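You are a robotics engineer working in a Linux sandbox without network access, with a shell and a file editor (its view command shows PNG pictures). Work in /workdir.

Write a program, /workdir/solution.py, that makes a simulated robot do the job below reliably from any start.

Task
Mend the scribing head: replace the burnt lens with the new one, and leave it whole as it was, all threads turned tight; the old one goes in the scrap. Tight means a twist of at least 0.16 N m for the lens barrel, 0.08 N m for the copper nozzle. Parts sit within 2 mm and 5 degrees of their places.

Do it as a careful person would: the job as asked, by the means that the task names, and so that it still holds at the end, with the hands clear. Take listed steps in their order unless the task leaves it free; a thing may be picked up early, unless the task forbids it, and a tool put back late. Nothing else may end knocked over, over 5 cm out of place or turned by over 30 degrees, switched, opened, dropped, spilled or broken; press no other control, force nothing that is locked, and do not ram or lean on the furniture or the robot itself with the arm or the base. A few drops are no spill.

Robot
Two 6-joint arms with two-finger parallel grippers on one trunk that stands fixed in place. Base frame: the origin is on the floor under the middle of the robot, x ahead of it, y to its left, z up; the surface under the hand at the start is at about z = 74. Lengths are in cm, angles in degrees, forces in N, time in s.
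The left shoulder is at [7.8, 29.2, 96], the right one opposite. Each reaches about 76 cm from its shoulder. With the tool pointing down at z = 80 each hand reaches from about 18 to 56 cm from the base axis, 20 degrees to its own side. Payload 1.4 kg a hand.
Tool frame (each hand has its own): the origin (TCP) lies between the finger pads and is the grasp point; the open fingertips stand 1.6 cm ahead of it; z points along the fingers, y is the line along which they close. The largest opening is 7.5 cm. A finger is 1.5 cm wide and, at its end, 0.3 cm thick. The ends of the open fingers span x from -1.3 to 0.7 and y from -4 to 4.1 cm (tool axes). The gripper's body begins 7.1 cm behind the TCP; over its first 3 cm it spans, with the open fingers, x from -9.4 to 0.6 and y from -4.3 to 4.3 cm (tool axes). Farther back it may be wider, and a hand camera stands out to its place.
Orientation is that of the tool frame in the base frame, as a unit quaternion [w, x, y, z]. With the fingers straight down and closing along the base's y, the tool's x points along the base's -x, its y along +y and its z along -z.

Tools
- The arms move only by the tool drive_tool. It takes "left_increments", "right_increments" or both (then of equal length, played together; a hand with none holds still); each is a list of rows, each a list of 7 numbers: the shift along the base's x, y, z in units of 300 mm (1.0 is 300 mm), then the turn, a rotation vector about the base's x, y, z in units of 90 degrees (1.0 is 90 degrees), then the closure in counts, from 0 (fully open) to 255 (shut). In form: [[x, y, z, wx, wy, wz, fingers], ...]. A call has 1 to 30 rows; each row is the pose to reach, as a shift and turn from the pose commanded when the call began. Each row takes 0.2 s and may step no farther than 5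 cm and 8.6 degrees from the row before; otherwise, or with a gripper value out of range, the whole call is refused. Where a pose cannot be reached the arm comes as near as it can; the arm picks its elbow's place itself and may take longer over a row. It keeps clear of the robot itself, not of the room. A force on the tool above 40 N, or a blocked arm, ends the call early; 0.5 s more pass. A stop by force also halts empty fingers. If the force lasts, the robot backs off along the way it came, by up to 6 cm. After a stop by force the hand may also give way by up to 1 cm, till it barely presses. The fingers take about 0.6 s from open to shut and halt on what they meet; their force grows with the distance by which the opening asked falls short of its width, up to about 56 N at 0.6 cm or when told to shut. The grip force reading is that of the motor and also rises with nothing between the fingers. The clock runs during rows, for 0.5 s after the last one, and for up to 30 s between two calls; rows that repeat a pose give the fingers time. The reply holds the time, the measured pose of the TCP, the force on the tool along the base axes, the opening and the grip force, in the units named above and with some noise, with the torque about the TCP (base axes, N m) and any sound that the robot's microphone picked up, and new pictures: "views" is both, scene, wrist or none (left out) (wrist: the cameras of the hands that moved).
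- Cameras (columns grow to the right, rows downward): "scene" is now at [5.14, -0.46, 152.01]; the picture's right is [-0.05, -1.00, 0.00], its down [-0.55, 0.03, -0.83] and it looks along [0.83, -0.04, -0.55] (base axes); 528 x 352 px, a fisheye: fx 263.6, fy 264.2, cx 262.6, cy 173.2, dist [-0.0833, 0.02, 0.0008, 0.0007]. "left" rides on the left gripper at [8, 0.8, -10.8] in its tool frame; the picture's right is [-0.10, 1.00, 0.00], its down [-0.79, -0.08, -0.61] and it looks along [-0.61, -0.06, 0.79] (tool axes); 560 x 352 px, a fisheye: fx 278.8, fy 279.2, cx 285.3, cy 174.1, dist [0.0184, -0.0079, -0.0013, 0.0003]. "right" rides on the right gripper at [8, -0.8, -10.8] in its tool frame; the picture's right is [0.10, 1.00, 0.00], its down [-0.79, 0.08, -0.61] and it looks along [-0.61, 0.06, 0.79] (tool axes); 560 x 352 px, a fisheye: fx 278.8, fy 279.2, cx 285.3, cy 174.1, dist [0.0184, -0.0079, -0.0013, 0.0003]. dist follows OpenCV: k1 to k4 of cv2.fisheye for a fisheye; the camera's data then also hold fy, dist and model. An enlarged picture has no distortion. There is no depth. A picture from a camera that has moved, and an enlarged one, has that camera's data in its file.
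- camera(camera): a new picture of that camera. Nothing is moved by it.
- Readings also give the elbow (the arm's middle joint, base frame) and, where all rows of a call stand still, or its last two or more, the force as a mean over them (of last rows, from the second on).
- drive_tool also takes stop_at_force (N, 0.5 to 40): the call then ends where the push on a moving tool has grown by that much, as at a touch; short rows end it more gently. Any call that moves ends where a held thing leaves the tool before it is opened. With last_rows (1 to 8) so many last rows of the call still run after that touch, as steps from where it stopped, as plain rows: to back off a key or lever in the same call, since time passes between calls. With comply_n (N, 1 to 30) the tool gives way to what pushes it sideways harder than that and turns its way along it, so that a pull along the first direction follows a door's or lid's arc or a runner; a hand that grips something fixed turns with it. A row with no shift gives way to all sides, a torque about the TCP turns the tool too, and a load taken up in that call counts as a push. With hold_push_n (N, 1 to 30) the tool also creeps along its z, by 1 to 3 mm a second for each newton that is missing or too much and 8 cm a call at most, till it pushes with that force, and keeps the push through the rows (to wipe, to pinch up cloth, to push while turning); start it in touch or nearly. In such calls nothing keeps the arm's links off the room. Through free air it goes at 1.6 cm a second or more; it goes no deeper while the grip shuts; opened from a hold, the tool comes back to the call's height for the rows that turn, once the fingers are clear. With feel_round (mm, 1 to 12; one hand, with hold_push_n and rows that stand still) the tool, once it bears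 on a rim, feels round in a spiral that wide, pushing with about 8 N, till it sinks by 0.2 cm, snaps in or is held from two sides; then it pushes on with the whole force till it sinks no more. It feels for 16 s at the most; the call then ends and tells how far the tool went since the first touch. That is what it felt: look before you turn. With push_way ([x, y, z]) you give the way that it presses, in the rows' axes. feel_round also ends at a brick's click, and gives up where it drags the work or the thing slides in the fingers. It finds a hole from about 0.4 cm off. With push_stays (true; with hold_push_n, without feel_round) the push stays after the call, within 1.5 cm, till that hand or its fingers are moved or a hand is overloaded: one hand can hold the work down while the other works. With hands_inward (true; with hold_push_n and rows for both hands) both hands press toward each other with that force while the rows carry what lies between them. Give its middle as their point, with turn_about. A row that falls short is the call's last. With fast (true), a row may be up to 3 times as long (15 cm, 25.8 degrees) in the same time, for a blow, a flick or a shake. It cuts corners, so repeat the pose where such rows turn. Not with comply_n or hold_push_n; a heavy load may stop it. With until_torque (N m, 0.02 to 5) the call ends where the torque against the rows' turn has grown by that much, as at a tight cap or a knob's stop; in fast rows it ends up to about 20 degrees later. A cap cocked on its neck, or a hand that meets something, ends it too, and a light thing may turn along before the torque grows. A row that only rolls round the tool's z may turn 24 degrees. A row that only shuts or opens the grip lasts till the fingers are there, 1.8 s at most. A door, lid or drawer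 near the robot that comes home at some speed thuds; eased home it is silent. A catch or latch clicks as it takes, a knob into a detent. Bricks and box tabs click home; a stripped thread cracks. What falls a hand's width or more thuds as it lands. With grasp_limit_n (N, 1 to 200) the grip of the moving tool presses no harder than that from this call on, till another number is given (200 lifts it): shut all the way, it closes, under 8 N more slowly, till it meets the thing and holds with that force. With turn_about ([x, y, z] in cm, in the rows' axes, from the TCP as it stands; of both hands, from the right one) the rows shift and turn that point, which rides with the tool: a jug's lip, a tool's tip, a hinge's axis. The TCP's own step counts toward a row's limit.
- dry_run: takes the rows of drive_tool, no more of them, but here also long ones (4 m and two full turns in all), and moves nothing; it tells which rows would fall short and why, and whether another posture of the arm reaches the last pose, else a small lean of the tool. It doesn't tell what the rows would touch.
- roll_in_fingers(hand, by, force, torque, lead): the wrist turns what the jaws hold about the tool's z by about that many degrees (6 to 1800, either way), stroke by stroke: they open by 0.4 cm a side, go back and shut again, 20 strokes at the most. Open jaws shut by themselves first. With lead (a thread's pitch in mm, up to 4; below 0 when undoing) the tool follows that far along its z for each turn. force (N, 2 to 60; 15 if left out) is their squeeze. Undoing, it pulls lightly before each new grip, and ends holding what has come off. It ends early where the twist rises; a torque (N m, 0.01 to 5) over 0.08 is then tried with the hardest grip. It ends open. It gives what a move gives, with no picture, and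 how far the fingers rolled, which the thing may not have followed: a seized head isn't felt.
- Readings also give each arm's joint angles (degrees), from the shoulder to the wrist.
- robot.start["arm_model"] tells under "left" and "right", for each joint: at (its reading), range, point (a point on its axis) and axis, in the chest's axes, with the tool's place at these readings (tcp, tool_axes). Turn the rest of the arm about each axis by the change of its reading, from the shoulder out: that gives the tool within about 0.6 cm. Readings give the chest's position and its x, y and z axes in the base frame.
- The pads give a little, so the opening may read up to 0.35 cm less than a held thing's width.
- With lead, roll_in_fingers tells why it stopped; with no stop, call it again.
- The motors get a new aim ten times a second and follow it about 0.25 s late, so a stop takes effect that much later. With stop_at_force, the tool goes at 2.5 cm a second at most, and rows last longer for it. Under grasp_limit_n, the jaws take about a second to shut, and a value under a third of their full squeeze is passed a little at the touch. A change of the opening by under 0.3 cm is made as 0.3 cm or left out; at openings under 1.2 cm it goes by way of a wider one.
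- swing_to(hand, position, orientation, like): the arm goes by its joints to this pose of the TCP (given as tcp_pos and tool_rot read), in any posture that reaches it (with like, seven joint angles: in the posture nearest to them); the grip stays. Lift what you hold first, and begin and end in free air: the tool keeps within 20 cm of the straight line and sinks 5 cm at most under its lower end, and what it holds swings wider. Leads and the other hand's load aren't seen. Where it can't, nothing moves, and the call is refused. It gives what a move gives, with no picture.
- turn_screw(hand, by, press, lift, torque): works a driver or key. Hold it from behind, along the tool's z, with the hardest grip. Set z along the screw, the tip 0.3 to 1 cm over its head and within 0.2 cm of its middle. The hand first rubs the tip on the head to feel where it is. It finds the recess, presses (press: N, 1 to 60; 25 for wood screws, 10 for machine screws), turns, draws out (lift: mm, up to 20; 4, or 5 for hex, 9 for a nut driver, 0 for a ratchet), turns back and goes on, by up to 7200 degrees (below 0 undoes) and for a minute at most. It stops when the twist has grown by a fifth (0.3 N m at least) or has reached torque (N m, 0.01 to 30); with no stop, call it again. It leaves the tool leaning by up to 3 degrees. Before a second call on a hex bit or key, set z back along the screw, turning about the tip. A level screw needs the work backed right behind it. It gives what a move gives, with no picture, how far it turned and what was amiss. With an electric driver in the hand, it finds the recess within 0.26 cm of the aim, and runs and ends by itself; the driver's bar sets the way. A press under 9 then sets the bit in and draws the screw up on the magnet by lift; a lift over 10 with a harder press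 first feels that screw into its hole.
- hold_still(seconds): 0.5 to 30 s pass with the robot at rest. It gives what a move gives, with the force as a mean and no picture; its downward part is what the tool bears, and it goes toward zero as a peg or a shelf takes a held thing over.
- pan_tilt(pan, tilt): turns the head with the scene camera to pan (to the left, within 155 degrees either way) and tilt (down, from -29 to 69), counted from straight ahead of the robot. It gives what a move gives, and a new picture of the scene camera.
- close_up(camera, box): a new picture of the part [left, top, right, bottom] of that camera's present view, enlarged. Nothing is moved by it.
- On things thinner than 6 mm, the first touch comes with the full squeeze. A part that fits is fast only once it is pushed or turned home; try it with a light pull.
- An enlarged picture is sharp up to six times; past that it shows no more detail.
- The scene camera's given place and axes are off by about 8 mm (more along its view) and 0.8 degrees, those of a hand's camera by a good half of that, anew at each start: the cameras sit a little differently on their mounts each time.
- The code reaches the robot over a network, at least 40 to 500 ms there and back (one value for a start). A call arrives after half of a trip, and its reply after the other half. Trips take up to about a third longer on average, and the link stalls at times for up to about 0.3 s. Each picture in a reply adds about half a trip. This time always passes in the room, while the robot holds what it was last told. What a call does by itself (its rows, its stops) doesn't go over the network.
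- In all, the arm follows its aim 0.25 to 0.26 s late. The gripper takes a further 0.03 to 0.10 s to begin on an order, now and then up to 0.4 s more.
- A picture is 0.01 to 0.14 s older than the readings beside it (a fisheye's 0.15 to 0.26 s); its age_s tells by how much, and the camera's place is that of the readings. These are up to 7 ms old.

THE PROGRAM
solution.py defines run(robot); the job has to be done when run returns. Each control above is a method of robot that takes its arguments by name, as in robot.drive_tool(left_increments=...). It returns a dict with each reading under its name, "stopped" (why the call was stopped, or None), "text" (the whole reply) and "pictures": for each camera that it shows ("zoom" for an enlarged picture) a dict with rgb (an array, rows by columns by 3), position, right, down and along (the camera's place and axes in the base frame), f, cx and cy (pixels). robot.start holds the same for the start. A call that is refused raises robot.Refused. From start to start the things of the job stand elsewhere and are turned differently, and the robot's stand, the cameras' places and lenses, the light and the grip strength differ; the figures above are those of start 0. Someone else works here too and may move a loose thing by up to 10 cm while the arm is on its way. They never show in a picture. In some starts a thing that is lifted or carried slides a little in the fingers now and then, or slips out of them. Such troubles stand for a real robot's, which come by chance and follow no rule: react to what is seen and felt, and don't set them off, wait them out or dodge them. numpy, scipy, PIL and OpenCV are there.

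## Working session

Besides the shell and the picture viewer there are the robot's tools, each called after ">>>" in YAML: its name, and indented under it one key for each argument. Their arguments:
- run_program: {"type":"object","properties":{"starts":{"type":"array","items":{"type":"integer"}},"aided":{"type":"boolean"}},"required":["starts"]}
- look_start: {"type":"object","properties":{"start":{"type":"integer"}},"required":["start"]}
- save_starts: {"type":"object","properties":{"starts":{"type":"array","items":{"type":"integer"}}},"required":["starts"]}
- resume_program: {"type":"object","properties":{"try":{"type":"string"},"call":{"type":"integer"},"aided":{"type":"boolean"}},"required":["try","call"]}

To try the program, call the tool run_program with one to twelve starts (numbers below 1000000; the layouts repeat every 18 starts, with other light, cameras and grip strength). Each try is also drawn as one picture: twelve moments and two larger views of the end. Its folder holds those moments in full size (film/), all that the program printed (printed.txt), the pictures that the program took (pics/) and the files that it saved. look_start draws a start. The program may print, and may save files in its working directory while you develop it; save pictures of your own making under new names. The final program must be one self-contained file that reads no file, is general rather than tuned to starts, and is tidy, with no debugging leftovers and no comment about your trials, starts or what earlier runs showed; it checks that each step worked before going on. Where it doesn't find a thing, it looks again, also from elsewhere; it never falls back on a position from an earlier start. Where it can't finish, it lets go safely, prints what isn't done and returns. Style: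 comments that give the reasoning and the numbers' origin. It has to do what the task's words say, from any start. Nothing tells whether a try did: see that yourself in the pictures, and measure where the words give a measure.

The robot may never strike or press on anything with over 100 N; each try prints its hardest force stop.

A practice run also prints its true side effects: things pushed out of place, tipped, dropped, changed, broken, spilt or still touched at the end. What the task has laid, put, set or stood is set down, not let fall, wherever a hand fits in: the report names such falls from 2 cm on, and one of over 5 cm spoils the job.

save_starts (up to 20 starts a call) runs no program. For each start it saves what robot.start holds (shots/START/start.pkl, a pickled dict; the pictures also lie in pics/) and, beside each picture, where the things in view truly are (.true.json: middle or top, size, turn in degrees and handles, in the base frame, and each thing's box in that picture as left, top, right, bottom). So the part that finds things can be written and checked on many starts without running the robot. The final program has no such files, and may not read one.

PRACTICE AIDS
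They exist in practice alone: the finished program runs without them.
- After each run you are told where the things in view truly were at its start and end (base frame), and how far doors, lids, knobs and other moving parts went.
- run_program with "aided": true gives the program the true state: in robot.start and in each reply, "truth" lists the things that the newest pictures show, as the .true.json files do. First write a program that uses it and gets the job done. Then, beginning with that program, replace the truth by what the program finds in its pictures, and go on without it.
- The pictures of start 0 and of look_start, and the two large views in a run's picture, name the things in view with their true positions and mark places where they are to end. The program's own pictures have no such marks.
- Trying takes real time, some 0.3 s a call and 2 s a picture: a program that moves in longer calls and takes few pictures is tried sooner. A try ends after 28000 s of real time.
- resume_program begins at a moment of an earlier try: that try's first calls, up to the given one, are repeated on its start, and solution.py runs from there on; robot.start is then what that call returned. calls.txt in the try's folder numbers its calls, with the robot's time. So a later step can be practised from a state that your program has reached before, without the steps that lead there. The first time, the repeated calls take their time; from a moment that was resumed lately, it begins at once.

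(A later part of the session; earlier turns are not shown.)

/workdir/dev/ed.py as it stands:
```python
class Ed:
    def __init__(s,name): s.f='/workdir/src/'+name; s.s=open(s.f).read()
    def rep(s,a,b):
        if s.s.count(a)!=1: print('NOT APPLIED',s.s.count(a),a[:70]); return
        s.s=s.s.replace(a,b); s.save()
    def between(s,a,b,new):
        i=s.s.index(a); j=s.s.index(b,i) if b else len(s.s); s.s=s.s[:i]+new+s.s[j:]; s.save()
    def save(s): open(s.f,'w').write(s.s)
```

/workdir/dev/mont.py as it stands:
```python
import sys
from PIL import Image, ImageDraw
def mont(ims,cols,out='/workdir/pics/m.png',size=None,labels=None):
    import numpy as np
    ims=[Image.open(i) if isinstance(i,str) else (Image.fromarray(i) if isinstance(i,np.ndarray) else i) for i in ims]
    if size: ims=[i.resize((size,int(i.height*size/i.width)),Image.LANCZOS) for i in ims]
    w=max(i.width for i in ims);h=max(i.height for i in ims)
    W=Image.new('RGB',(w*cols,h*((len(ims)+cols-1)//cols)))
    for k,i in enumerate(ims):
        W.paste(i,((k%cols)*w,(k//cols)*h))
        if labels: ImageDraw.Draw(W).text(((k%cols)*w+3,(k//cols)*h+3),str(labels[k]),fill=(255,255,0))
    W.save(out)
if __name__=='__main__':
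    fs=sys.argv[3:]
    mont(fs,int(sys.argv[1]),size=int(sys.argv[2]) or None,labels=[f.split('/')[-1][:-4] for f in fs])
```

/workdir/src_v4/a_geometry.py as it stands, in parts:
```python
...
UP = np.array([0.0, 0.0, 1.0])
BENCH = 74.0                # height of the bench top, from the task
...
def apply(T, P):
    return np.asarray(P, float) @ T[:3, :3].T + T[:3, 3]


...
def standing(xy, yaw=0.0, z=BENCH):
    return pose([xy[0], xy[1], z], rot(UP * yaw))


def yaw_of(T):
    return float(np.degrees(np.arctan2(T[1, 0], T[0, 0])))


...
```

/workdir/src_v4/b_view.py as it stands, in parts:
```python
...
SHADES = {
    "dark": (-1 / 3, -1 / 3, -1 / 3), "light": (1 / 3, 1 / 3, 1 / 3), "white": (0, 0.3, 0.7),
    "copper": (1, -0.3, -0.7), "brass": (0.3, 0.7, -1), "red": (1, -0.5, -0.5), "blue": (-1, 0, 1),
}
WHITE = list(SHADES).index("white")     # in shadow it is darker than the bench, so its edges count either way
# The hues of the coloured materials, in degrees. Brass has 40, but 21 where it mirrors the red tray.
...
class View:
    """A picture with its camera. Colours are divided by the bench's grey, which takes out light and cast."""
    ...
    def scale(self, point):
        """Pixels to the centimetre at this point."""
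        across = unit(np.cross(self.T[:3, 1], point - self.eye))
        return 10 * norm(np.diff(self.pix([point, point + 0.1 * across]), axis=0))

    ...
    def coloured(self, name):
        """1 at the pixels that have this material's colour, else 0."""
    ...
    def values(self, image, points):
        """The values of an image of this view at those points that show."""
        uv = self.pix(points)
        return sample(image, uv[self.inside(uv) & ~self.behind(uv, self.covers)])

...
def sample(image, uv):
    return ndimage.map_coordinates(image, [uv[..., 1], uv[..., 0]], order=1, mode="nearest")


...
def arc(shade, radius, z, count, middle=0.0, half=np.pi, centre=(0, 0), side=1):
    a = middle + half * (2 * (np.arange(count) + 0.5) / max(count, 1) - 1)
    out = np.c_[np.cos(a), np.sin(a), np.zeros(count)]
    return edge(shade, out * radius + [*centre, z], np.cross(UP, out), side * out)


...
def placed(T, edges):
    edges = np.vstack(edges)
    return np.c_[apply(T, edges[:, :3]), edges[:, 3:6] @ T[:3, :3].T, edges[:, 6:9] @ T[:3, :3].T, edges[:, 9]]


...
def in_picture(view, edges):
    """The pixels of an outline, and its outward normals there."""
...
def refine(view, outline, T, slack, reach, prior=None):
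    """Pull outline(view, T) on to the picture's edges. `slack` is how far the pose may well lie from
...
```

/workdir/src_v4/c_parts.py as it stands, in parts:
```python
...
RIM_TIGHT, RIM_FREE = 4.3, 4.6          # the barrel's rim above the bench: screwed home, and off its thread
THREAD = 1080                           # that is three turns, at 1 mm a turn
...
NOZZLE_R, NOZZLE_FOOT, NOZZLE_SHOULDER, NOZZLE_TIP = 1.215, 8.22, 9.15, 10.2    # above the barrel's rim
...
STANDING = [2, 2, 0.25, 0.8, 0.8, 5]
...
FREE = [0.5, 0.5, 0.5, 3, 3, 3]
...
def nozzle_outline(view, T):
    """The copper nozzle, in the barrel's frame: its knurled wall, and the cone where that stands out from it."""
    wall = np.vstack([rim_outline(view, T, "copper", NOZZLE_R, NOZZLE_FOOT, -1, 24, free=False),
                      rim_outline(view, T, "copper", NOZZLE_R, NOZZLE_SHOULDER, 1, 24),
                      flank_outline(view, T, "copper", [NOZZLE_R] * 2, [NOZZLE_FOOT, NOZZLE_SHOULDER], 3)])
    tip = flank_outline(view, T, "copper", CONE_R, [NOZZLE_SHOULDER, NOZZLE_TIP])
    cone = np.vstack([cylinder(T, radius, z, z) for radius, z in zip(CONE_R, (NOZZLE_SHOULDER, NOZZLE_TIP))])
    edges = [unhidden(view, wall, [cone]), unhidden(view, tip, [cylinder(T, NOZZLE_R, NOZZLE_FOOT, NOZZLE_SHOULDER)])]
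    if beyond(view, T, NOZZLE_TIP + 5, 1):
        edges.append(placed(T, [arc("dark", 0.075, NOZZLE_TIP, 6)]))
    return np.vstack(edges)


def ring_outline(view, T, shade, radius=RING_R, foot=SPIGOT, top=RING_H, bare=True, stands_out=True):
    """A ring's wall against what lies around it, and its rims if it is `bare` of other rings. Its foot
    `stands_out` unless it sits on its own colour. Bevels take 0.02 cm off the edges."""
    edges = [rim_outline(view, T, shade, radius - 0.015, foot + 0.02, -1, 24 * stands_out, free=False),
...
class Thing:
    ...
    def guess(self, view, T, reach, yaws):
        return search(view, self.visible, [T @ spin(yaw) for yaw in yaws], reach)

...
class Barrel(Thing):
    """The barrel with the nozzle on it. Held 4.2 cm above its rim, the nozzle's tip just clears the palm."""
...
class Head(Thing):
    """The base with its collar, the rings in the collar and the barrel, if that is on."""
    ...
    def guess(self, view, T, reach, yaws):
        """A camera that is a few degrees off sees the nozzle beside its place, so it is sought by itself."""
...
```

```bash
cd /workdir; grep -n "pick barrel" runs/032_start128/dbg.txt; awk '/pick barrel/{c++} c>=2' runs/032_start128/dbg.txt | cut -c1-190 | head -70
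```

```text
49:  57  pick barrel t 120.5
125: 129  pick barrel head t None
149: 159  pick barrel head t None
175: 189  pick barrel head t None
 129  pick barrel head t None
 130   route 5 to [29.59 -9.34 88.16] hd 41 lean 15 clear 2.2
 132   fit barrel 0.89 d [ 0.07 -0.05 -0.02  0.1   0.03 -0.  ] at [31.69 -7.58 74.1 ]
 134   fit barrel 0.56 d [ 0.08  0.1  -0.08 -0.15  0.22  0.  ] at [31.78 -7.47 74.02]
 135   route 1 to [29.66 -9.41 88.14] hd 41 lean 15 clear 2.8
 137   fit barrel 0.93 d [-0.07  0.09  0.02 -0.    0.03 -0.  ] at [31.62 -7.49 74.13]
 139   fit barrel 0.52 d [ 0.08  0.07 -0.12 -0.41  0.14  0.  ] at [31.7  -7.41 74.01]
 140   route 1 to [29.6  -9.32 88.16] hd 41 lean 15 clear 2.8
 142   fit barrel 0.93 d [ 0.06 -0.07 -0.03  0.03 -0.03 -0.  ] at [31.68 -7.56 74.1 ]
 144   fit barrel 0.56 d [ 0.09  0.08 -0.07 -0.14  0.27 -0.  ] at [31.77 -7.48 74.03]
 145   route 1 to [29.65 -9.39 88.13] hd 41 lean 15 clear 2.8
 147   fit barrel 0.91 d [-0.03  0.03  0.03 -0.05  0.03 -0.  ] at [31.64 -7.52 74.13]
 149   fit barrel 0.56 d [ 0.12  0.05 -0.1  -0.18  0.2  -0.  ] at [31.76 -7.47 74.03]
 150   route 1 to [29.62 -9.35 88.16] hd 41 lean 15 clear 2.8
 152   fit barrel 0.93 d [ 0.02 -0.02 -0.04 -0.01  0.01 -0.  ] at [31.66 -7.55 74.09]
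 154   fit barrel 0.56 d [ 0.02  0.09 -0.04 -0.19  0.27 -0.  ] at [31.68 -7.46 74.05]
 155   !! the fingers can't be brought round the barrel
 157  inspect  t 291.7
 157   route 4 to [ 34.71 -16.99  92.02] hd 15 lean 15 clear 4.4
 159   fit head 0.94 d [ 0.09 -0.14 -0.2   0.25 -0.36 -0.14] at [ 41.85 -15.32  73.86]
 159   fit head 0.97 d [-0.06 -0.02  0.09 -0.58  0.19 -0.28] at [ 41.8  -15.35  73.95]
 159   fit gas ring 1.00 d [-0.03 -0.09 -0.05  0.49  0.72 -0.  ] at [ 41.73 -15.38  82.9 ] genuine True
 159   check True ['new', 'spa', 'cov', 'gas'] False askew False
 159    TRUE head [40.4, -15.4, 76.6] y-141 t0; lens [40.4, -15.5, 79.7] y176 t0; barrel [30.2, -7.9, 78.4] y-61 t0; burnt [30.4, -21.4, 74.9] y-129 t0; spacer [40.4, -15.5, 81.1] y-141 t0; 
 159  pick barrel head t None
 160   route 4 to [29.64 -9.37 88.13] hd 41 lean 15 clear 2.8
 162   fit barrel 0.91 d [-0.   -0.06  0.    0.01 -0.04 -0.  ] at [31.66 -7.61 74.09]
 164   fit barrel 0.58 d [ 0.07  0.17 -0.09 -0.02  0.33  0.  ] at [31.73 -7.44 74.01]
 165   lag [ 0.05 -0.16 -0.25 -0.2  -0.19  0.03] F [ 0.6  0.4 -1.1] M -0.01 hd 41.2 z 87.87
 165   route 1 to [29.63 -9.44 88.13] hd 41 lean 15 clear 2.8
 167   fit barrel 0.91 d [-0.04  0.09 -0.01 -0.02  0.05 -0.  ] at [31.62 -7.52 74.09]
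 169   fit barrel 0.52 d [ 0.12  0.14 -0.1  -0.29  0.14 -0.  ] at [31.74 -7.38 73.99]
 170   route 1 to [29.61 -9.35 88.12] hd 41 lean 15 clear 2.8
 172   fit barrel 0.91 d [ 0.01 -0.02  0.03  0.02  0.1   0.  ] at [31.64 -7.54 74.12]
 174   fit barrel 0.56 d [ 0.09  0.11 -0.1  -0.16  0.16  0.  ] at [31.73 -7.43 74.02]
 175   route 1 to [29.64 -9.37 88.16] hd 41 lean 15 clear 2.8
 177   fit barrel 0.91 d [ 0.03 -0.01 -0.01 -0.09 -0.06 -0.  ] at [31.66 -7.55 74.11]
 179   fit barrel 0.56 d [ 0.16  0.15 -0.19 -0.28  0.42  0.01] at [31.83 -7.4  73.92]
 180   route 1 to [29.65 -9.36 88.15] hd 41 lean 15 clear 2.8
 182   fit barrel 0.93 d [-0.    0.   -0.01  0.1  -0.1  -0.  ] at [31.66 -7.55 74.1 ]
 184   fit barrel 0.58 d [ 0.02  0.14 -0.06 -0.12  0.18 -0.  ] at [31.68 -7.41 74.04]
 185   lag [-0.14 -0.08 -0.28 -0.11 -0.12  0.05] F [-0.2  0.1 -1.8] M -0.02 hd 41.2 z 87.87
 185   !! the fingers can't be brought round the barrel
 187  inspect  t 338.9
 187   route 4 to [ 34.68 -17.02  91.89] hd 14 lean 15 clear 4.5
 189   fit head 0.95 d [ 0.06  0.07 -0.1   0.55 -0.18  0.33] at [ 41.86 -15.27  73.85]
 189   fit head 0.97 d [-0.05 -0.02  0.08 -0.53  0.23 -0.27] at [ 41.8  -15.3   73.93]
 189   fit gas ring 1.00 d [-0.05 -0.09 -0.04  0.18  0.5   0.  ] at [ 41.72 -15.33  82.89] genuine True
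 189   check True ['new', 'spa', 'cov', 'gas'] False askew False
 189    TRUE head [40.4, -15.4, 76.6] y-141 t0; lens [40.4, -15.5, 79.7] y176 t0; barrel [30.2, -7.9, 78.4] y-61 t0; burnt [30.4, -21.4, 74.9] y-129 t0; spacer [40.4, -15.5, 81.1] y-141 t0; 
 189  pick barrel head t None
 190   route 4 to [29.63 -9.38 88.13] hd 41 lean 15 clear 2.8
 192   fit barrel 0.91 d [ 0.01 -0.04 -0.   -0.    0.09 -0.  ] at [31.67 -7.59 74.1 ]
 194   fit barrel 0.62 d [ 0.18  0.26 -0.27 -0.57  0.83  0.  ] at [31.86 -7.33 73.83]
 197   squeeze (45, 4.64) True 4.52
 198  put_on barrel t 356.6
 198   route 13 to [ 41.53 -15.29  91.38] hd 22 lean 15 clear 1.5
 200   fit barrel 0.81 d [-0.18 -0.03  0.21  0.2  -0.66  0.01] at [ 41.43 -15.4   86.27]
 200   fit head 0.94 d [-0.05 -0.08  0.32  0.97 -0.54  0.15] at [ 41.75 -15.38  74.25]
 200   off [-0.26  0.03  7.42]
 202   fit barrel 0.76 d [-0.01  0.04 -0.11 -0.29  0.78  0.01] at [ 41.54 -15.58  85.2 ]
 202   fit head 0.97 d [ 0.01  0.05 -0.07 -0.07  0.03 -0.04] at [ 41.76 -15.33  74.18]
 202   off [-0.17 -0.2   6.42]
 203   lag [-0.25 -0.15 -0.16 -0.17  0.42 -0.46] F [ 0.   0.  -2.4] M -0.03 hd 22.3 z 90.2
 204   fit barrel 0.78 d [ 0.01 -0.03  0.09  0.26 -0.49 -0.  ] at [ 41.57 -15.46  85.23]
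 204   fit head 0.96 d [-0.03  0.09  0.05  0.03 -0.06  0.18] at [ 41.73 -15.24  74.23]
 204   off [-0.1  -0.17  6.41]
 206   fit barrel 0.79 d [-0.03 -0.04  0.04 -0.11 -0.31 -0.  ] at [ 41.75 -15.41  85.45]
 206   fit head 0.97 d [-0.03 -0.01 -0.01 -0.05  0.08  0.05] at [ 41.7  -15.25  74.22]
 206   off [ 0.11 -0.12  6.64]
```

```bash
cd /workdir; awk '/tighten barrel/{c++} c>=1' runs/032_start130/dbg.txt | cut -c1-190 | tail -n +1 | grep -vE "fit head" | head -90
```

```text
 149  tighten barrel t None
 150   route 22 to [ 28.46 -21.15  92.74] hd 132 lean 15 clear 2.5
 157   squeeze (56, 4.64) True 4.52
 158   lag [ 0.03 -0.02  0.48  0.32 -0.01 -0.23] F [ 0.95 -0.02 19.09] M 0.0 hd 131.5 z 83.56
 159   lag [ 0.11 -0.08  0.18 -0.26 -0.64  0.42] F [-0.3 -0.4  9.8] M 0.05 hd -75.9 z 83.51
 162   release: undone 872 dragged 0 k 30.0
 163   squeeze (56, 4.64) True 4.55
 164   lag [ 0.13 -0.12  0.18 -0.09 -0.24  0.19] F [-3.2  1.3  8.8] M 0.01 hd -76.1 z 83.51
 167   release: undone 664 dragged 0 k 30.0
 168   squeeze (56, 4.64) True 4.55
 169   TEXT ['stopped in row 8 (right hand): the torque grew by the amount asked; the commanded pose is now the measured one']
 169   lag [0. 0. 0. 0. 0. 0.] F [-3.9  0.1  2.4] M -0.04 hd 40.2 z 83.58
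 170   lag [ 0.07  0.06  0.44  0.26 -0.01  0.04] F [-4.82  0.93 22.22] M 0.02 hd 40.3 z 83.44
 171   lag [ 0.08  0.04  0.44  0.42 -0.1   0.55] F [-3.8  1.7 23.4] M 0.05 hd 39.3 z 83.44
 172   lag [ 0.07  0.1   0.48  0.33 -0.38  0.77] F [-0.6 -1.1 22.5] M -0.01 hd 38.0 z 83.48
 173   lag [0.09 0.04 0.41 0.25 0.1  0.7 ] F [-4.8 -1.6 22.4] M 0.03 hd 36.4 z 83.41
 174   lag [ 0.1   0.06  0.45  0.34 -0.24  0.76] F [-2.8 -0.8 23.9] M 0.03 hd 29.5 z 83.45
 175   lag [ 0.13  0.03  0.46  0.42 -0.15  0.84] F [-2.9  1.3 21.6] M 0.07 hd 22.6 z 83.46
 176   lag [ 0.13  0.04  0.41  0.34 -0.29  1.01] F [-3.7  0.7 23.8] M 0.06 hd 15.7 z 83.41
 177   lag [ 0.12  0.06  0.4   0.17 -0.33  0.88] F [-4.7 -2.6 21.2] M 0.05 hd 8.6 z 83.39
 178   lag [ 0.15  0.02  0.43  0.2  -0.54  1.19] F [-2.  -0.8 23.4] M 0.01 hd 1.9 z 83.42
 179   lag [ 0.14  0.04  0.4   0.06 -0.33  1.05] F [-3.8 -1.3 21.7] M 0.0 hd -5.2 z 83.4
 180   lag [ 0.16 -0.    0.41  0.25 -0.54  0.95] F [-2.4  0.4 24.4] M 0.04 hd -12.3 z 83.41
 181   lag [ 0.16 -0.03  0.39  0.11 -0.31  1.24] F [-2.6 -1.7 21.1] M 0.04 hd -19.0 z 83.39
 182   lag [ 0.18 -0.05  0.43  0.16 -0.61  1.17] F [-0.8  0.2 18.8] M 0.04 hd -26.1 z 83.43
 183   lag [ 0.19 -0.    0.43 -0.01 -0.32  1.09] F [-2.9 -1.2 20.5] M 0.06 hd -33.2 z 83.43
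 184   lag [ 0.19 -0.02  0.43 -0.02 -0.37  0.89] F [-2.9 -2.1 19.4] M 0.03 hd -40.4 z 83.43
 185   lag [ 0.17  0.01  0.41 -0.08 -0.42  1.05] F [-2.6 -2.2 19.3] M 0.05 hd -47.2 z 83.41
 186   lag [ 0.16 -0.04  0.41  0.05 -0.61  1.06] F [ 0.4 -0.1 18.4] M 0.03 hd -54.2 z 83.41
 187   lag [ 0.19 -0.05  0.4   0.1  -0.43  0.93] F [-4.1  0.1 17.8] M -0.01 hd -61.4 z 83.4
 188   lag [ 0.16 -0.04  0.4   0.01 -0.47  0.85] F [-0.5 -0.2 18.9] M 0.06 hd -68.4 z 83.4
 189   lag [ 0.12  0.02  0.38 -0.16 -0.35  0.69] F [-1.5 -1.3 17.7] M 0.0 hd -75.6 z 83.38
 190   twist False undone 456
 193   release: undone 456 dragged 0 k 30.0
 194   squeeze (56, 4.64) True 4.52
 195   lag [ 0.13  0.03  0.21  0.51 -0.53  0.8 ] F [-1.   1.2  8.7] M 0.02 hd -75.5 z 83.55
 198   release: undone 248 dragged 0 k 30.0
 199   squeeze (56, 4.64) True 4.55
 200   lag [ 0.16  0.03  0.22  0.18 -0.29  0.53] F [-2.9 -0.6  8.9] M -0.01 hd -66.1 z 83.54
 201   lag [ 0.12  0.03  0.45  0.18 -0.29  0.53] F [-0.59 -0.28 21.05] M 0.01 hd -66.1 z 83.47
 202   lag [ 0.12  0.04  0.42  0.   -0.04  0.92] F [-0.8 -0.8 21.2] M 0.03 hd -67.2 z 83.44
 203   lag [ 0.13  0.01  0.44  0.18 -0.31  1.22] F [ 1.6  1.4 19.2] M 0.06 hd -68.5 z 83.46
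 204   lag [ 0.11  0.05  0.44  0.14 -0.21  0.71] F [ 1.1  0.2 18.8] M 0.04 hd -70.5 z 83.46
 205   lag [ 0.15  0.03  0.44  0.11 -0.23  0.86] F [-1.5 -0.6 17. ] M 0.03 hd -75.4 z 83.46
 206   twist False undone 40
 209   release: undone 41 dragged 0 k 30.0
 210   squeeze (56, 4.64) True 4.55
 211   lag [ 0.03 -0.    0.49  0.27 -0.06  0.  ] F [-0.2   0.18 23.28] M 0.0 hd 131.7 z 83.48
 212   lag [ 0.04  0.06  0.5   0.21 -0.03  0.51] F [-0.8 -0.5 21.8] M 0.06 hd 130.7 z 83.49
 213   lag [ 0.02 -0.01  0.49  0.32 -0.03  0.59] F [ 0.2  0.8 21.7] M 0.07 hd 129.3 z 83.48
 214   lag [ 0.05 -0.01  0.47  0.41  0.03  0.26] F [-1.4  0.7 24.3] M 0.02 hd 127.5 z 83.46
 215   lag [0.05 0.03 0.48 0.21 0.01 1.  ] F [-0.9 -0.7 23. ] M 0.09 hd 121.2 z 83.47
 216   lag [ 0.05  0.01  0.5   0.32 -0.09  1.28] F [-1.3  0.4 24. ] M 0.15 hd 114.5 z 83.49
 217   lag [ 0.03  0.01  0.5   0.43 -0.25  1.51] F [-0.1  1.9 23.7] M 0.35 hd 107.8 z 83.49
 218   lag [ 0.05  0.02  0.47  0.32 -0.11  1.94] F [-1.5 -0.8 22.9] M 0.28 hd 106.7 z 83.46
 219   lag [-0.03  0.01  0.44  0.32 -0.19  1.35] F [ 1.  -1.  24.3] M 0.26 hd 104.6 z 83.43
 220   lag [ 0.05  0.06  0.49  0.3  -0.12  1.76] F [-1.1 -1.7 23.1] M 0.25 hd 103.5 z 83.48
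 221   lag [ 0.01  0.06  0.48  0.38 -0.15  1.43] F [ 0.5 -1.2 23.1] M 0.25 hd 101.7 z 83.47
 222   lag [-0.01  0.1   0.47  0.4  -0.27  2.07] F [ 1.5 -0.6 24.4] M 0.36 hd 100.8 z 83.46
 223   lag [ 0.02  0.06  0.48  0.42 -0.29  3.14] F [-0.8 -1.6 24. ] M 0.54 hd 100.4 z 83.47
 224   lag [ 0.02  0.06  0.48  0.43 -0.28  3.07] F [-0.07 -2.12 23.5 ] M 0.53 hd 100.3 z 83.47
 225   twist True undone 6
 229   release: undone 7 dragged -1 k 30.0
 231    TRUE head [26.6, -18.7, 76.6] y-86 t0; lens [26.6, -18.8, 79.7] y-78 t0; barrel [26.6, -18.7, 82.7] y-62 t0; spacer [26.5, -18.8, 81.1] y-84 t0; cover [26.5, -18.8, 82.5] y-84 t0; ga
 231  tighten nozzle t 376.4
 232   route 21 to [ 27.53 -20.2   92.59] hd 132 lean 15 clear 2.4
 239   squeeze (56, 2.43) True 2.38
 240   lag [ 0.13 -0.09  0.43  0.2  -0.25  0.  ] F [ 1.17  1.23 18.5 ] M -0.04 hd 131.7 z 88.19
 241   lag [ 0.12 -0.07  0.22  0.37 -0.2   0.1 ] F [-1.15  0.33  8.04] M -0.01 hd 131.8 z 88.24
 242   lag [ 0.1  -0.03  0.23  0.37 -0.46  0.47] F [2.4 1.4 9.1] M 0.07 hd 131.5 z 88.25
 243   lag [ 0.09 -0.02  0.23  0.33 -0.34  1.15] F [-0.4 -0.9  7.2] M 0.14 hd 131.6 z 88.25
 244   lag [ 0.08  0.01  0.22  0.32 -0.35  1.55] F [-0.2 -0.8  7.4] M 0.17 hd 131.3 z 88.24
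 245   lag [ 0.1  -0.03  0.22  0.19 -0.37  1.23] F [2.2 0.9 7.9] M 0.18 hd 130.3 z 88.24
 246   lag [ 0.1  -0.    0.21  0.04 -0.31  1.45] F [-1.2 -1.6  6.5] M 0.24 hd 129.9 z 88.23
 247   lag [ 0.1  -0.    0.21  0.04 -0.31  1.45] F [-0.56 -0.5   7.01] M 0.16 hd 129.9 z 88.23
 248   lag [ 0.13 -0.05  0.21  0.11 -0.3   1.43] F [ 0.6 -0.2  8. ] M 0.22 hd 129.2 z 88.23
 249   lag [ 0.13 -0.05  0.21  0.11 -0.3   1.43] F [0.49 0.12 8.11] M 0.19 hd 129.2 z 88.23
 250   lag [ 0.13 -0.06  0.21  0.14 -0.27  1.21] F [2.  0.4 8.2] M 0.15 hd 128.3 z 88.23
 251   lag [ 0.13 -0.05  0.2   0.12 -0.26  1.51] F [0.5 1.6 8. ] M 0.16 hd 127.9 z 88.22
 252   lag [ 0.13 -0.06  0.2   0.01 -0.27  1.25] F [ 1.  -0.4  7.3] M 0.17 hd 127.0 z 88.22
 253   lag [ 0.13 -0.06  0.2   0.03 -0.14  1.41] F [1.3 0.3 8.2] M 0.16 hd 126.5 z 88.22
 254   lag [ 0.13 -0.05  0.19  0.09 -0.23  0.91] F [-2.1 -1.3  7.2] M 0.14 hd 125.3 z 88.21
 255   lag [ 0.13 -0.05  0.19  0.06 -0.17  0.91] F [0.7 0.4 9.5] M 0.11 hd 124.7 z 88.21
 256   lag [ 0.09 -0.02  0.19  0.2  -0.47  0.79] F [1.7 0.5 8.1] M 0.04 hd 123.9 z 88.21
 257   lag [ 0.07  0.02  0.19  0.36 -0.22  1.22] F [2.3 0.8 9. ] M 0.24 hd 117.3 z 88.21
 258   lag [ 0.07  0.01  0.19  0.36 -0.22  1.22] F [1.21 1.37 8.82] M 0.16 hd 117.3 z 88.21
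 259   lag [ 0.08  0.03  0.18  0.22 -0.01  1.66] F [-1.4 -1.2  7.4] M 0.23 hd 117.1 z 88.2
 260   lag [ 0.08  0.03  0.18  0.22 -0.01  1.66] F [-1.98 -0.62  7.28] M 0.21 hd 117.1 z 88.2
 261   twist True undone -16
 265   release: undone -16 dragged -1 k 30.0
```

```bash
cd /workdir; cat dev/fits.py; python3 dev/fits.py 32 128 132 134 194; grep -h "fit barrel" runs/032_*/dbg.txt | awk '{print $4}' | sort -n | uniq -c | head -30
```

```text
# usage: fits.py run start idx|name... : draws the fitted outlines
import sys; sys.path.insert(0,'/workdir/dev')
from tools import *
d=glob.glob(f'/workdir/runs/{int(sys.argv[1]):03d}_start{sys.argv[2]}')[0]
L=pickle.load(open(d+'/log.pkl','rb')); F=pickle.load(open(d+'/fits.pkl','rb'))
want=[int(a) for a in sys.argv[3:]]; ims=[]
for i in want:
    pic=list(L[i][2]['pictures'].values())[0]; im=None
    for f in F:
        if f[0]==i:
            v=View(pic); v.T=f[3]; im=draw(v,f[4],f[7] if im is None else (),im)
    if im is None: im=draw(View(pic))
    im=cv2.resize(im,(int(500*im.shape[1]/im.shape[0]),500),interpolation=cv2.INTER_AREA)
    cv2.putText(im,f'{i} '+' '.join(f'{f[1][:5]} {f[2]:.2f}' for f in F if f[0]==i),(4,16),0,0.5,(255,255,0),1); ims.append(im)
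rows=[np.hstack(ims[i:i+3]) for i in range(0,len(ims),3)]; w=max(r.shape[1] for r in rows)
cv2.imwrite('/workdir/pics/m.png',np.vstack([np.pad(r,((0,0),(0,w-r.shape[1]),(0,0))) for r in rows])[...,::-1])
      2 0.52
      6 0.56
      2 0.58
      1 0.62
      1 0.66
      1 0.67
      3 0.68
      4 0.70
      4 0.71
      8 0.72
      3 0.73
      2 0.74
      4 0.75
      3 0.76
      1 0.77
      4 0.78
      4 0.79
      5 0.80
      1 0.81
      3 0.82
      1 0.83
      1 0.84
      2 0.85
      1 0.86
      1 0.87
      2 0.88
      1 0.89
      8 0.91
      5 0.92
      6 0.93
```

View /workdir/pics/m.png

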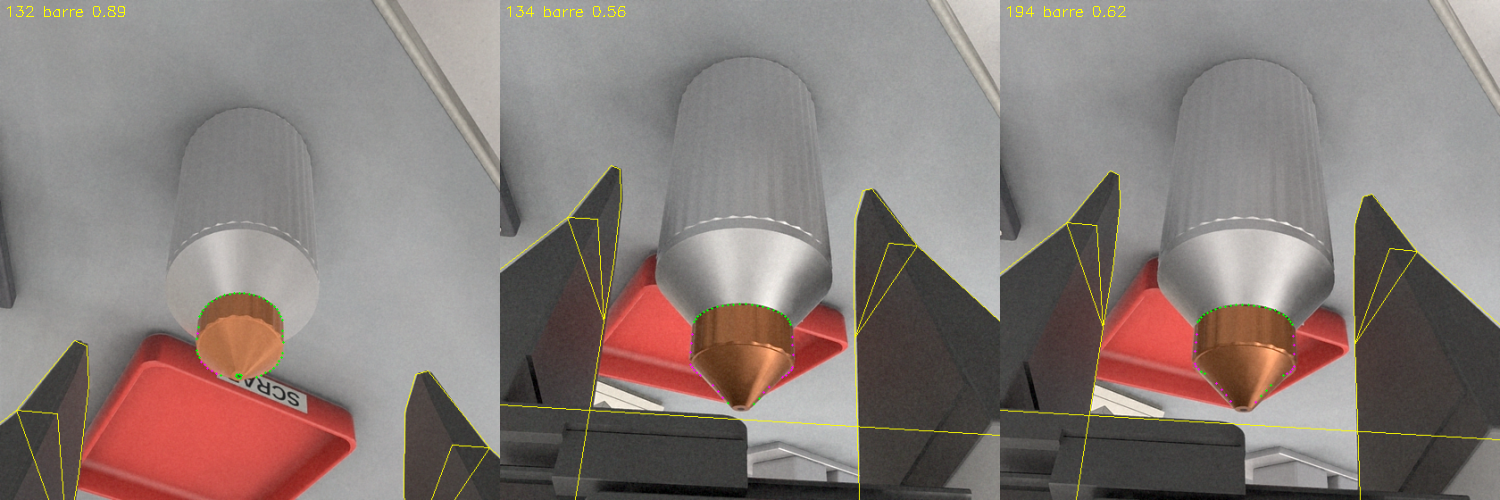

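```bash
cd /workdir; cat dev/tools.py | head -40; cat > dev/reg_fit.py <<'EOF'
# replays recorded fits of the barrel / head with other copper shades
import sys; sys.path.insert(0,'/workdir/dev')
import tools
from tools import *
out={}
shades={'old':(1,-0.3,-0.7),'gb':(0,1,-1),'mix':(0.15,0.85,-1)}
for d in sorted(glob.glob('/workdir/runs/032_start*'))[int(sys.argv[1])::2]:
    L=pickle.load(open(d+'/log.pkl','rb')); F=pickle.load(open(d+'/fits.pkl','rb'))
    nh=0
    for f in F:
        if f[1]=='barrel' or (f[1]=='head' and f[8][1]):
            if f[1]=='head':
                nh+=1
                if nh%3: continue
            pic=list(L[f[0]][2]['pictures'].values())[0]
            res=[]
            for name,s in shades.items():
                SHADES['copper']=s
                v=View(pic); v.T=f[3]; v.covers=f[7]
                if f[1]=='barrel': th=Barrel(); slack=FREE if f[5][2,3]>BENCH+1 else STANDING
                else:
                    th=Head(f[8][0],Barrel()); th.thread.undone=np.interp(f[9],[RIM_TIGHT,RIM_FREE],[0,THREAD]); slack=STANDING
                g=th.guess(v,f[6],0.8,(0,))
                fit=refine(v,th.visible,g,slack,0.3,f[6] if slack is FREE else standing(g[:2,3],yaw_of(g)))
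                top=apply(fit.T,UP*(6 if f[1]=='barrel' else 9))
                res.append((fit.share,top))
            out.setdefault(f[1],[]).append((d[-3:],f[0],[r[0] for r in res],[r[1]-res[0][1] for r in res]))
pickle.dump(out,open(f'/tmp/rf{sys.argv[1]}.pkl','wb'))
EOF
cd dev; export OMP_NUM_THREADS=1; (python3 reg_fit.py 0 & python3 reg_fit.py 1; wait); python3 - <<'EOF'
import pickle,numpy as np
np.set_printoptions(precision=3,suppress=True)
a,b=[pickle.load(open(f'/tmp/rf{i}.pkl','rb')) for i in (0,1)]
for k in a:
    R=a[k]+b[k]; S=np.array([r[2] for r in R]); D=np.array([r[3] for r in R])
    print(k,len(R),'min',S.min(0),'p10',np.percentile(S,10,axis=0),'med',np.median(S,axis=0))
    print(' mean d',D.mean(0)[1:],'max',np.abs(D).max(0)[1:])
    for r in sorted(R,key=lambda r:min(r[2][1:]))[:5]: print('   ',r[0],r[1],np.array(r[2]))
EOF
```

```text
import sys,pickle,glob,json
sys.path.insert(0,'/workdir/dev')
from mont import mont
for _f in sorted(glob.glob('/workdir/src/[a-y]_*.py')): exec(compile(open(_f).read(),_f,'exec'))
np.set_printoptions(suppress=True,linewidth=170,precision=2)
class Fake:
    def __init__(s,start): s.start=start
def draw(view,edges=None,solids=(),im=None,gamma=0.8):
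    if im is None: im=(255*np.clip(view.image/1.9,0,1)**gamma).astype(np.uint8).copy()
    for so in solids: cv2.polylines(im,[cv2.convexHull(np.clip(view.pix(so),-3000,3000).astype(np.int32))],True,(255,255,0),1)
    if edges is not None and len(edges):
        uv,n,off,found=find_edges(view,edges,2.5)
        for u,o,f in zip(uv,off,found): cv2.circle(im,tuple(np.round(u).astype(int)),1,(0,255,0) if f and abs(o)<1.5 else (255,0,255),-1)
    return im
def truths(n):
    d={}
    for c in ['scene','right','left']:
        for t in json.load(open(f'/workdir/shots/{n%18}/pics/000_{c}.true.json'))['things']: d[t['name']]=t
    return d
def replay(run):
    L=pickle.load(open(glob.glob(f'/workdir/runs/{run:03d}_*/log.pkl')[0],'rb')); return L
def survey_log(lay):
    n=lay+18
    return pickle.load(open(sorted(glob.glob(f'/workdir/runs/01[34]_start{n}/log.pkl'))[-1],'rb'))
def all_truth(L):
    d={}
    for _,_,r in L:
        for t in r.get('truth',[]) or []: d[t['name']]=t
    return d
head 84 min [0.779 0.779 0.779] p10 [0.95  0.87  0.874] med [0.991 0.96  0.976]
 mean d [[ 0.001  0.004 -0.001]
 [-0.     0.004 -0.001]] max [[0.041 0.042 0.063]
 [0.024 0.039 0.041]]
    124 154 [0.779 0.779 0.779]
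    131 163 [0.851 0.851 0.851]
    122 44 [1.    0.856 0.874]
    131 175 [0.914 0.857 0.867]
    131 194 [0.943 0.858 0.867]
barrel 152 min [0.521 0.468 0.519] p10 [0.686 0.539 0.566] med [0.907 0.737 0.763]
 mean d [[ 0.047  0.021 -0.044]
 [ 0.048  0.021 -0.043]] max [[0.298 0.229 0.291]
 [0.301 0.203 0.295]]
    130 137 [0.711 0.468 0.566]
    130 141 [0.697 0.474 0.566]
    130 139 [0.697 0.5   0.553]
    131 145 [0.979 0.5   0.574]
    126 153 [0.763 0.513 0.553]
```

```bash
cd /workdir; cat > /tmp/e2.py <<'EOF'
import sys
sys.path.insert(0,'/workdir/dev')
from ed import Ed
e=Ed('b_view.py')
e.rep('''"blue": (-1, 0, 1),
}''','''"blue": (-1, 0, 1),
    "copper on red": (-0.3, 1, -0.7),
}''')
e=Ed('c_parts.py')
e.rep('''        edges.append(placed(T, [arc("dark", 0.075, NOZZLE_TIP, 6)]))
    return np.vstack(edges)
''','''        edges.append(placed(T, [arc("dark", 0.075, NOZZLE_TIP, 6)]))
    edges = np.vstack(edges)
    uv, normal = in_picture(view, edges)
    before_tray = sample(view.coloured("red"), uv + normal * 0.15 * view.scale(apply(T, UP * NOZZLE_FOOT))) > 0.5
    edges[before_tray, 9] = list(SHADES).index("copper on red")
    return edges
''')
EOF
python3 /tmp/e2.py; cd dev; sed -i "s/^shades=.*/shades={'old':(1,-0.3,-0.7),'gb':(0,1,-1),'mix':(-0.3,1,-0.7),'nr':(-1,0.5,0.5),'m2':(-0.6,1,-0.4)}/; s/SHADES\['copper'\]=s/SHADES['copper on red']=s/" reg_fit.py; export OMP_NUM_THREADS=1; (python3 reg_fit.py 0 & python3 reg_fit.py 1; wait); cat > rf_sum.py <<'EOF'
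import pickle,numpy as np
np.set_printoptions(precision=3,suppress=True)
a,b=[pickle.load(open(f'/tmp/rf{i}.pkl','rb')) for i in (0,1)]
for k in a:
    R=a[k]+b[k]; S=np.array([r[2] for r in R]); D=np.array([r[3] for r in R])
    print(k,len(R),'min',S.min(0),'p10',np.percentile(S,10,axis=0),'med',np.median(S,axis=0))
    print(' max',np.abs(D).max(0)[1:].tolist())
    for r in sorted(R,key=lambda r:min(r[2]))[:16 if k=='barrel' else 3]: print('   ',r[0],r[1],np.array(r[2]))
EOF
python3 rf_sum.py
```

```text
head 84 min [0.779 0.779 0.779 0.779 0.779] p10 [0.948 0.952 0.952 0.947 0.952] med [0.991 0.994 0.995 0.995 0.995]
 max [[0.0029150117497138694, 0.002221598004947367, 0.007742441172609915], [0.002596460260527067, 0.001768463782048535, 0.006036922133304756], [0.0018092423249242984, 0.0007026158734166899, 0.005273234808967686], [0.0024627751528711883, 0.0008339760665565521, 0.0061050758834966246]]
    124 154 [0.779 0.779 0.779 0.779 0.779]
    131 163 [0.851 0.851 0.851 0.851 0.851]
    123 159 [0.869 0.869 0.869 0.869 0.869]
barrel 152 min [0.521 0.658 0.658 0.658 0.658] p10 [0.686 0.724 0.724 0.724 0.724] med [0.907 0.928 0.923 0.855 0.909]
 max [[0.21803799135539137, 0.2508537378736868, 0.23757198042569883], [0.21412570806901954, 0.23900183198250335, 0.2313528261531559], [0.18858199674125942, 0.21430824919489844, 0.20820430541994028], [0.207388272119843, 0.22733783586701328, 0.22370920370688907]]
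    128 139 [0.521 0.854 0.854 0.812 0.833]
    128 169 [0.521 0.812 0.854 0.75  0.792]
    128 134 [0.562 0.833 0.875 0.854 0.875]
    128 144 [0.562 0.854 0.875 0.812 0.854]
    128 149 [0.562 0.854 0.875 0.833 0.875]
    128 154 [0.562 0.792 0.854 0.854 0.854]
    128 174 [0.562 0.833 0.854 0.771 0.854]
    128 179 [0.562 0.917 0.854 0.771 0.854]
    128 164 [0.583 0.792 0.792 0.792 0.792]
    128 184 [0.583 0.771 0.833 0.771 0.792]
    128 194 [0.625 0.896 0.854 0.792 0.833]
    129 158 [0.658 0.658 0.658 0.658 0.658]
    129 170 [0.671 0.671 0.671 0.671 0.671]
    123 147 [0.684 0.684 0.684 0.684 0.684]
    129 154 [0.684 0.684 0.684 0.684 0.684]
    129 166 [0.684 0.684 0.684 0.684 0.684]
```

```bash
cd /workdir; python3 dev/fits.py 32 129 154 156 158 166 170 172; sed -n '/put_on barrel/,/tighten barrel/p' runs/032_start129/dbg.txt | cut -c1-170
```

```text
 148  put_on barrel t 268.3
 148   route 13 to [46.95 -8.25 91.53] hd 28 lean 16 clear 1.5
 150   fit barrel 0.72 d [ 0.11  0.08 -0.08  0.08  0.84  0.  ] at [47.16 -8.22 86.16]
 150   fit head 0.94 d [-0.09 -0.04  0.1   0.8  -0.34  0.04] at [47.07 -8.09 74.21]
 150   off [ 0.12 -0.05  7.35]
 151   lag [-0.2  -0.2  -0.26 -0.36  0.57  0.04] F [ 3.5  1.  -1.8] M 0.06 hd 28.1 z 90.23
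 152   fit barrel 0.71 d [-0.02 -0.03  0.02  0.14 -0.35 -0.  ] at [46.77 -8.43 85.07]
 152   fit head 0.95 d [ 0.05  0.03  0.03  0.2  -0.18  0.08] at [47.12 -8.06 74.24]
 152   off [-0.3  -0.27  6.23]
 153   lag [-0.2  -0.23 -0.16 -0.36  0.23  0.08] F [-0.8 -1.4 -2.1] M 0.02 hd 28.1 z 90.53
 154   fit barrel 0.68 d [ 0.07  0.03 -0.04 -0.15  0.45  0.01] at [47.1  -8.25 85.33]
 154   fit head 0.97 d [ 0.02  0.01 -0.03 -0.11  0.1  -0.05] at [47.14 -8.05 74.21]
 154   off [-0.   -0.11  6.52]
 155   lag [-0.15 -0.27 -0.12 -0.45  0.22  0.12] F [-3.4 -1.4 -1.6] M 0.01 hd 28.1 z 90.55
 156   fit barrel 0.70 d [ 0.01 -0.   -0.03 -0.17  0.3   0.  ] at [47.17 -8.21 85.32]
 156   fit head 0.95 d [-0.01 -0.01 -0.02 -0.03  0.05  0.  ] at [47.13 -8.06 74.19]
 156   off [ 0.07 -0.07  6.53]
 157   lag [-0.16 -0.26 -0.28 -0.57  0.56  0.18] F [ 1.3  0.9 -0.5] M 0.01 hd 28.1 z 90.37
 158   fit barrel 0.66 d [-0.01  0.01 -0.04 -0.03 -0.1  -0.  ] at [47.08 -8.16 85.09]
 158   fit head 0.96 d [-0.04  0.06  0.03  0.07 -0.07  0.02] at [47.09 -8.   74.22]
 158   off [ 0.03 -0.07  6.28]
 162   lag [-0.12 -0.04  0.02 -0.29  0.06  0.06] F [-0.49  0.27 -0.47] M 0.02 hd 28.0 z 84.19
 163   fit barrel 0.84 d [ 0.01 -0.04  0.02 -0.19  0.17  0.  ] at [47.19 -7.96 78.94]
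 163   fit head 1.00 d [ 0.1  -0.03 -0.07 -1.21  0.21 -0.3 ] at [47.18 -8.03 74.15]
 163   off [0.03 0.07 0.19]
 164   lag [-0.12 -0.08 -0.35 -0.43  0.5   0.19] F [ 0.4  0.7 -3.5] M 0.01 hd 28.1 z 90.3
 166   fit barrel 0.68 d [-0.04  0.02  0.01  0.25 -0.38  0.  ] at [46.87 -8.09 85.11]
 166   fit head 0.94 d [-0.11 -0.02  0.06  1.18 -0.31  0.3 ] at [47.07 -8.05 74.21]
 166   off [-0.14  0.06  6.3 ]
 167   lag [-0.2  -0.06 -0.3  -0.63  0.49  0.08] F [ 2.2  1.7 -1.4] M 0.01 hd 27.9 z 90.34
 168   fit barrel 0.71 d [ 0.01  0.    0.01  0.07 -0.08  0.  ] at [47.   -8.16 85.11]
 168   fit head 0.94 d [ 0.13 -0.15  0.03  0.05 -0.   -0.29] at [47.2  -8.2  74.24]
 168   off [-0.15  0.13  6.27]
 169   lag [-0.19 -0.03 -0.29 -0.49  0.46 -0.17] F [ 0.  -0.3 -2.3] M 0.0 hd 27.8 z 90.51
 170   fit barrel 0.67 d [ 0.03 -0.03 -0.03 -0.3   0.42  0.  ] at [47.16 -8.25 85.26]
 170   fit head 0.95 d [-0.    0.    0.01  0.02  0.05  0.09] at [47.2  -8.2  74.25]
 170   off [0.01 0.05 6.42]
 171   lag [-0.32 -0.17 -0.23 -0.49  0.49 -0.17] F [ 2.7  0.9 -1. ] M 0.0 hd 27.8 z 89.65
 174   lag [-0.16  0.03 -0.1  -0.22  0.3  -0.01] F [ 1.05  0.72 -0.49] M 0.02 hd 27.9 z 84.08
 175   fit barrel 0.83 d [ 0.03  0.05 -0.02  0.43 -0.5  -0.01] at [47.24 -8.12 78.82]
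 175   fit head 1.00 d [-0.01  0.12 -0.13 -1.03  0.29 -0.07] at [47.19 -8.08 74.12]
 175   off [ 0.07 -0.03  0.1 ]
 178   fit head 0.99 d [-0.06 -0.11 -0.03 -0.11  0.35  0.04] at [47.14 -8.18 74.08]
 178   fit head 0.99 d [ 0.01  0.01  0.    0.17 -0.21  0.  ] at [47.14 -8.18 74.09]
 178   fit barrel 1.00 d [ 0.01  0.   -0.02 -0.27  0.25  0.  ] at [47.15 -8.2  78.67]
 178   check True ['new', 'spa', 'cov', 'gas'] True askew False
 178    TRUE head [47.1, -8.1, 76.6] y-143 t0; lens [47.1, -8.2, 79.7] y-173 t0; barrel [47.1, -8.1, 83.0] y-79 t0; spacer [47.1, -8.3, 81.1] y-142 t0; cover [47.1, -8.3,
 178  tighten barrel t NoneTraceback (most recent call last):
  File "/workdir/dev/fits.py", line 8, in <module>
    pic=list(L[i][2]['pictures'].values())[0]; im=None
        ~~~~~~~~~~~~~~~~~~~~~~~~~~~~~~~~~~^^^
IndexError: list index out of range
```

View /workdir/pics/m.png

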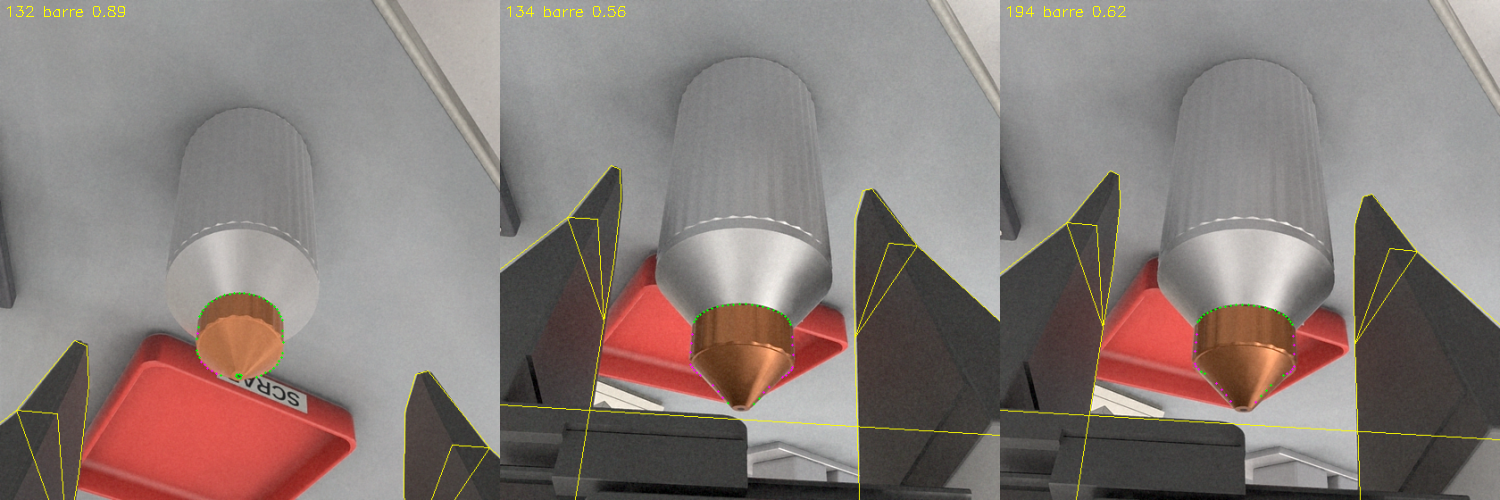

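```bash
cd /workdir; python3 dev/fits.py 32 129 150 158 163 170 175 178; grep -h " off " runs/032_*/dbg.txt | awk '{gsub(/[\[\]]/," "); if ($5<1) print $5}' | sort -n | tr '\n' ' '
```

```text
-0.2 -0.19 -0.12 -0.12 -0.12 -0.11 -0.1 -0.1 -0.1 -0.09 -0.09 -0.08 -0.06 -0.06 -0.06 -0.06 -0.06 -0.05 -0.05 -0.05 -0.04 -0.04 -0.03 -0.03 -0.03 -0.02 -0.02 -0.01 -0. -0. 0.01 0.05 0.05 0.06 0.08 0.1 0.19 0.3 0.4 0.55 0.59 0.6 0.6 0.6 0.61 0.62 0.63 0.63 0.63 0.64 0.64 0.65 0.65 0.65 0.66 0.66 0.66 0.67 0.67 0.68 0.7 0.7 0.71 0.72 0.72 0.72 0.73 0.73 0.74 0.74 0.75 0.75 0.75 0.76 0.78 0.78 0.78 0.8 0.8 0.8 0.81 0.82 0.84 0.87 0.88 0.9 0.91 
```

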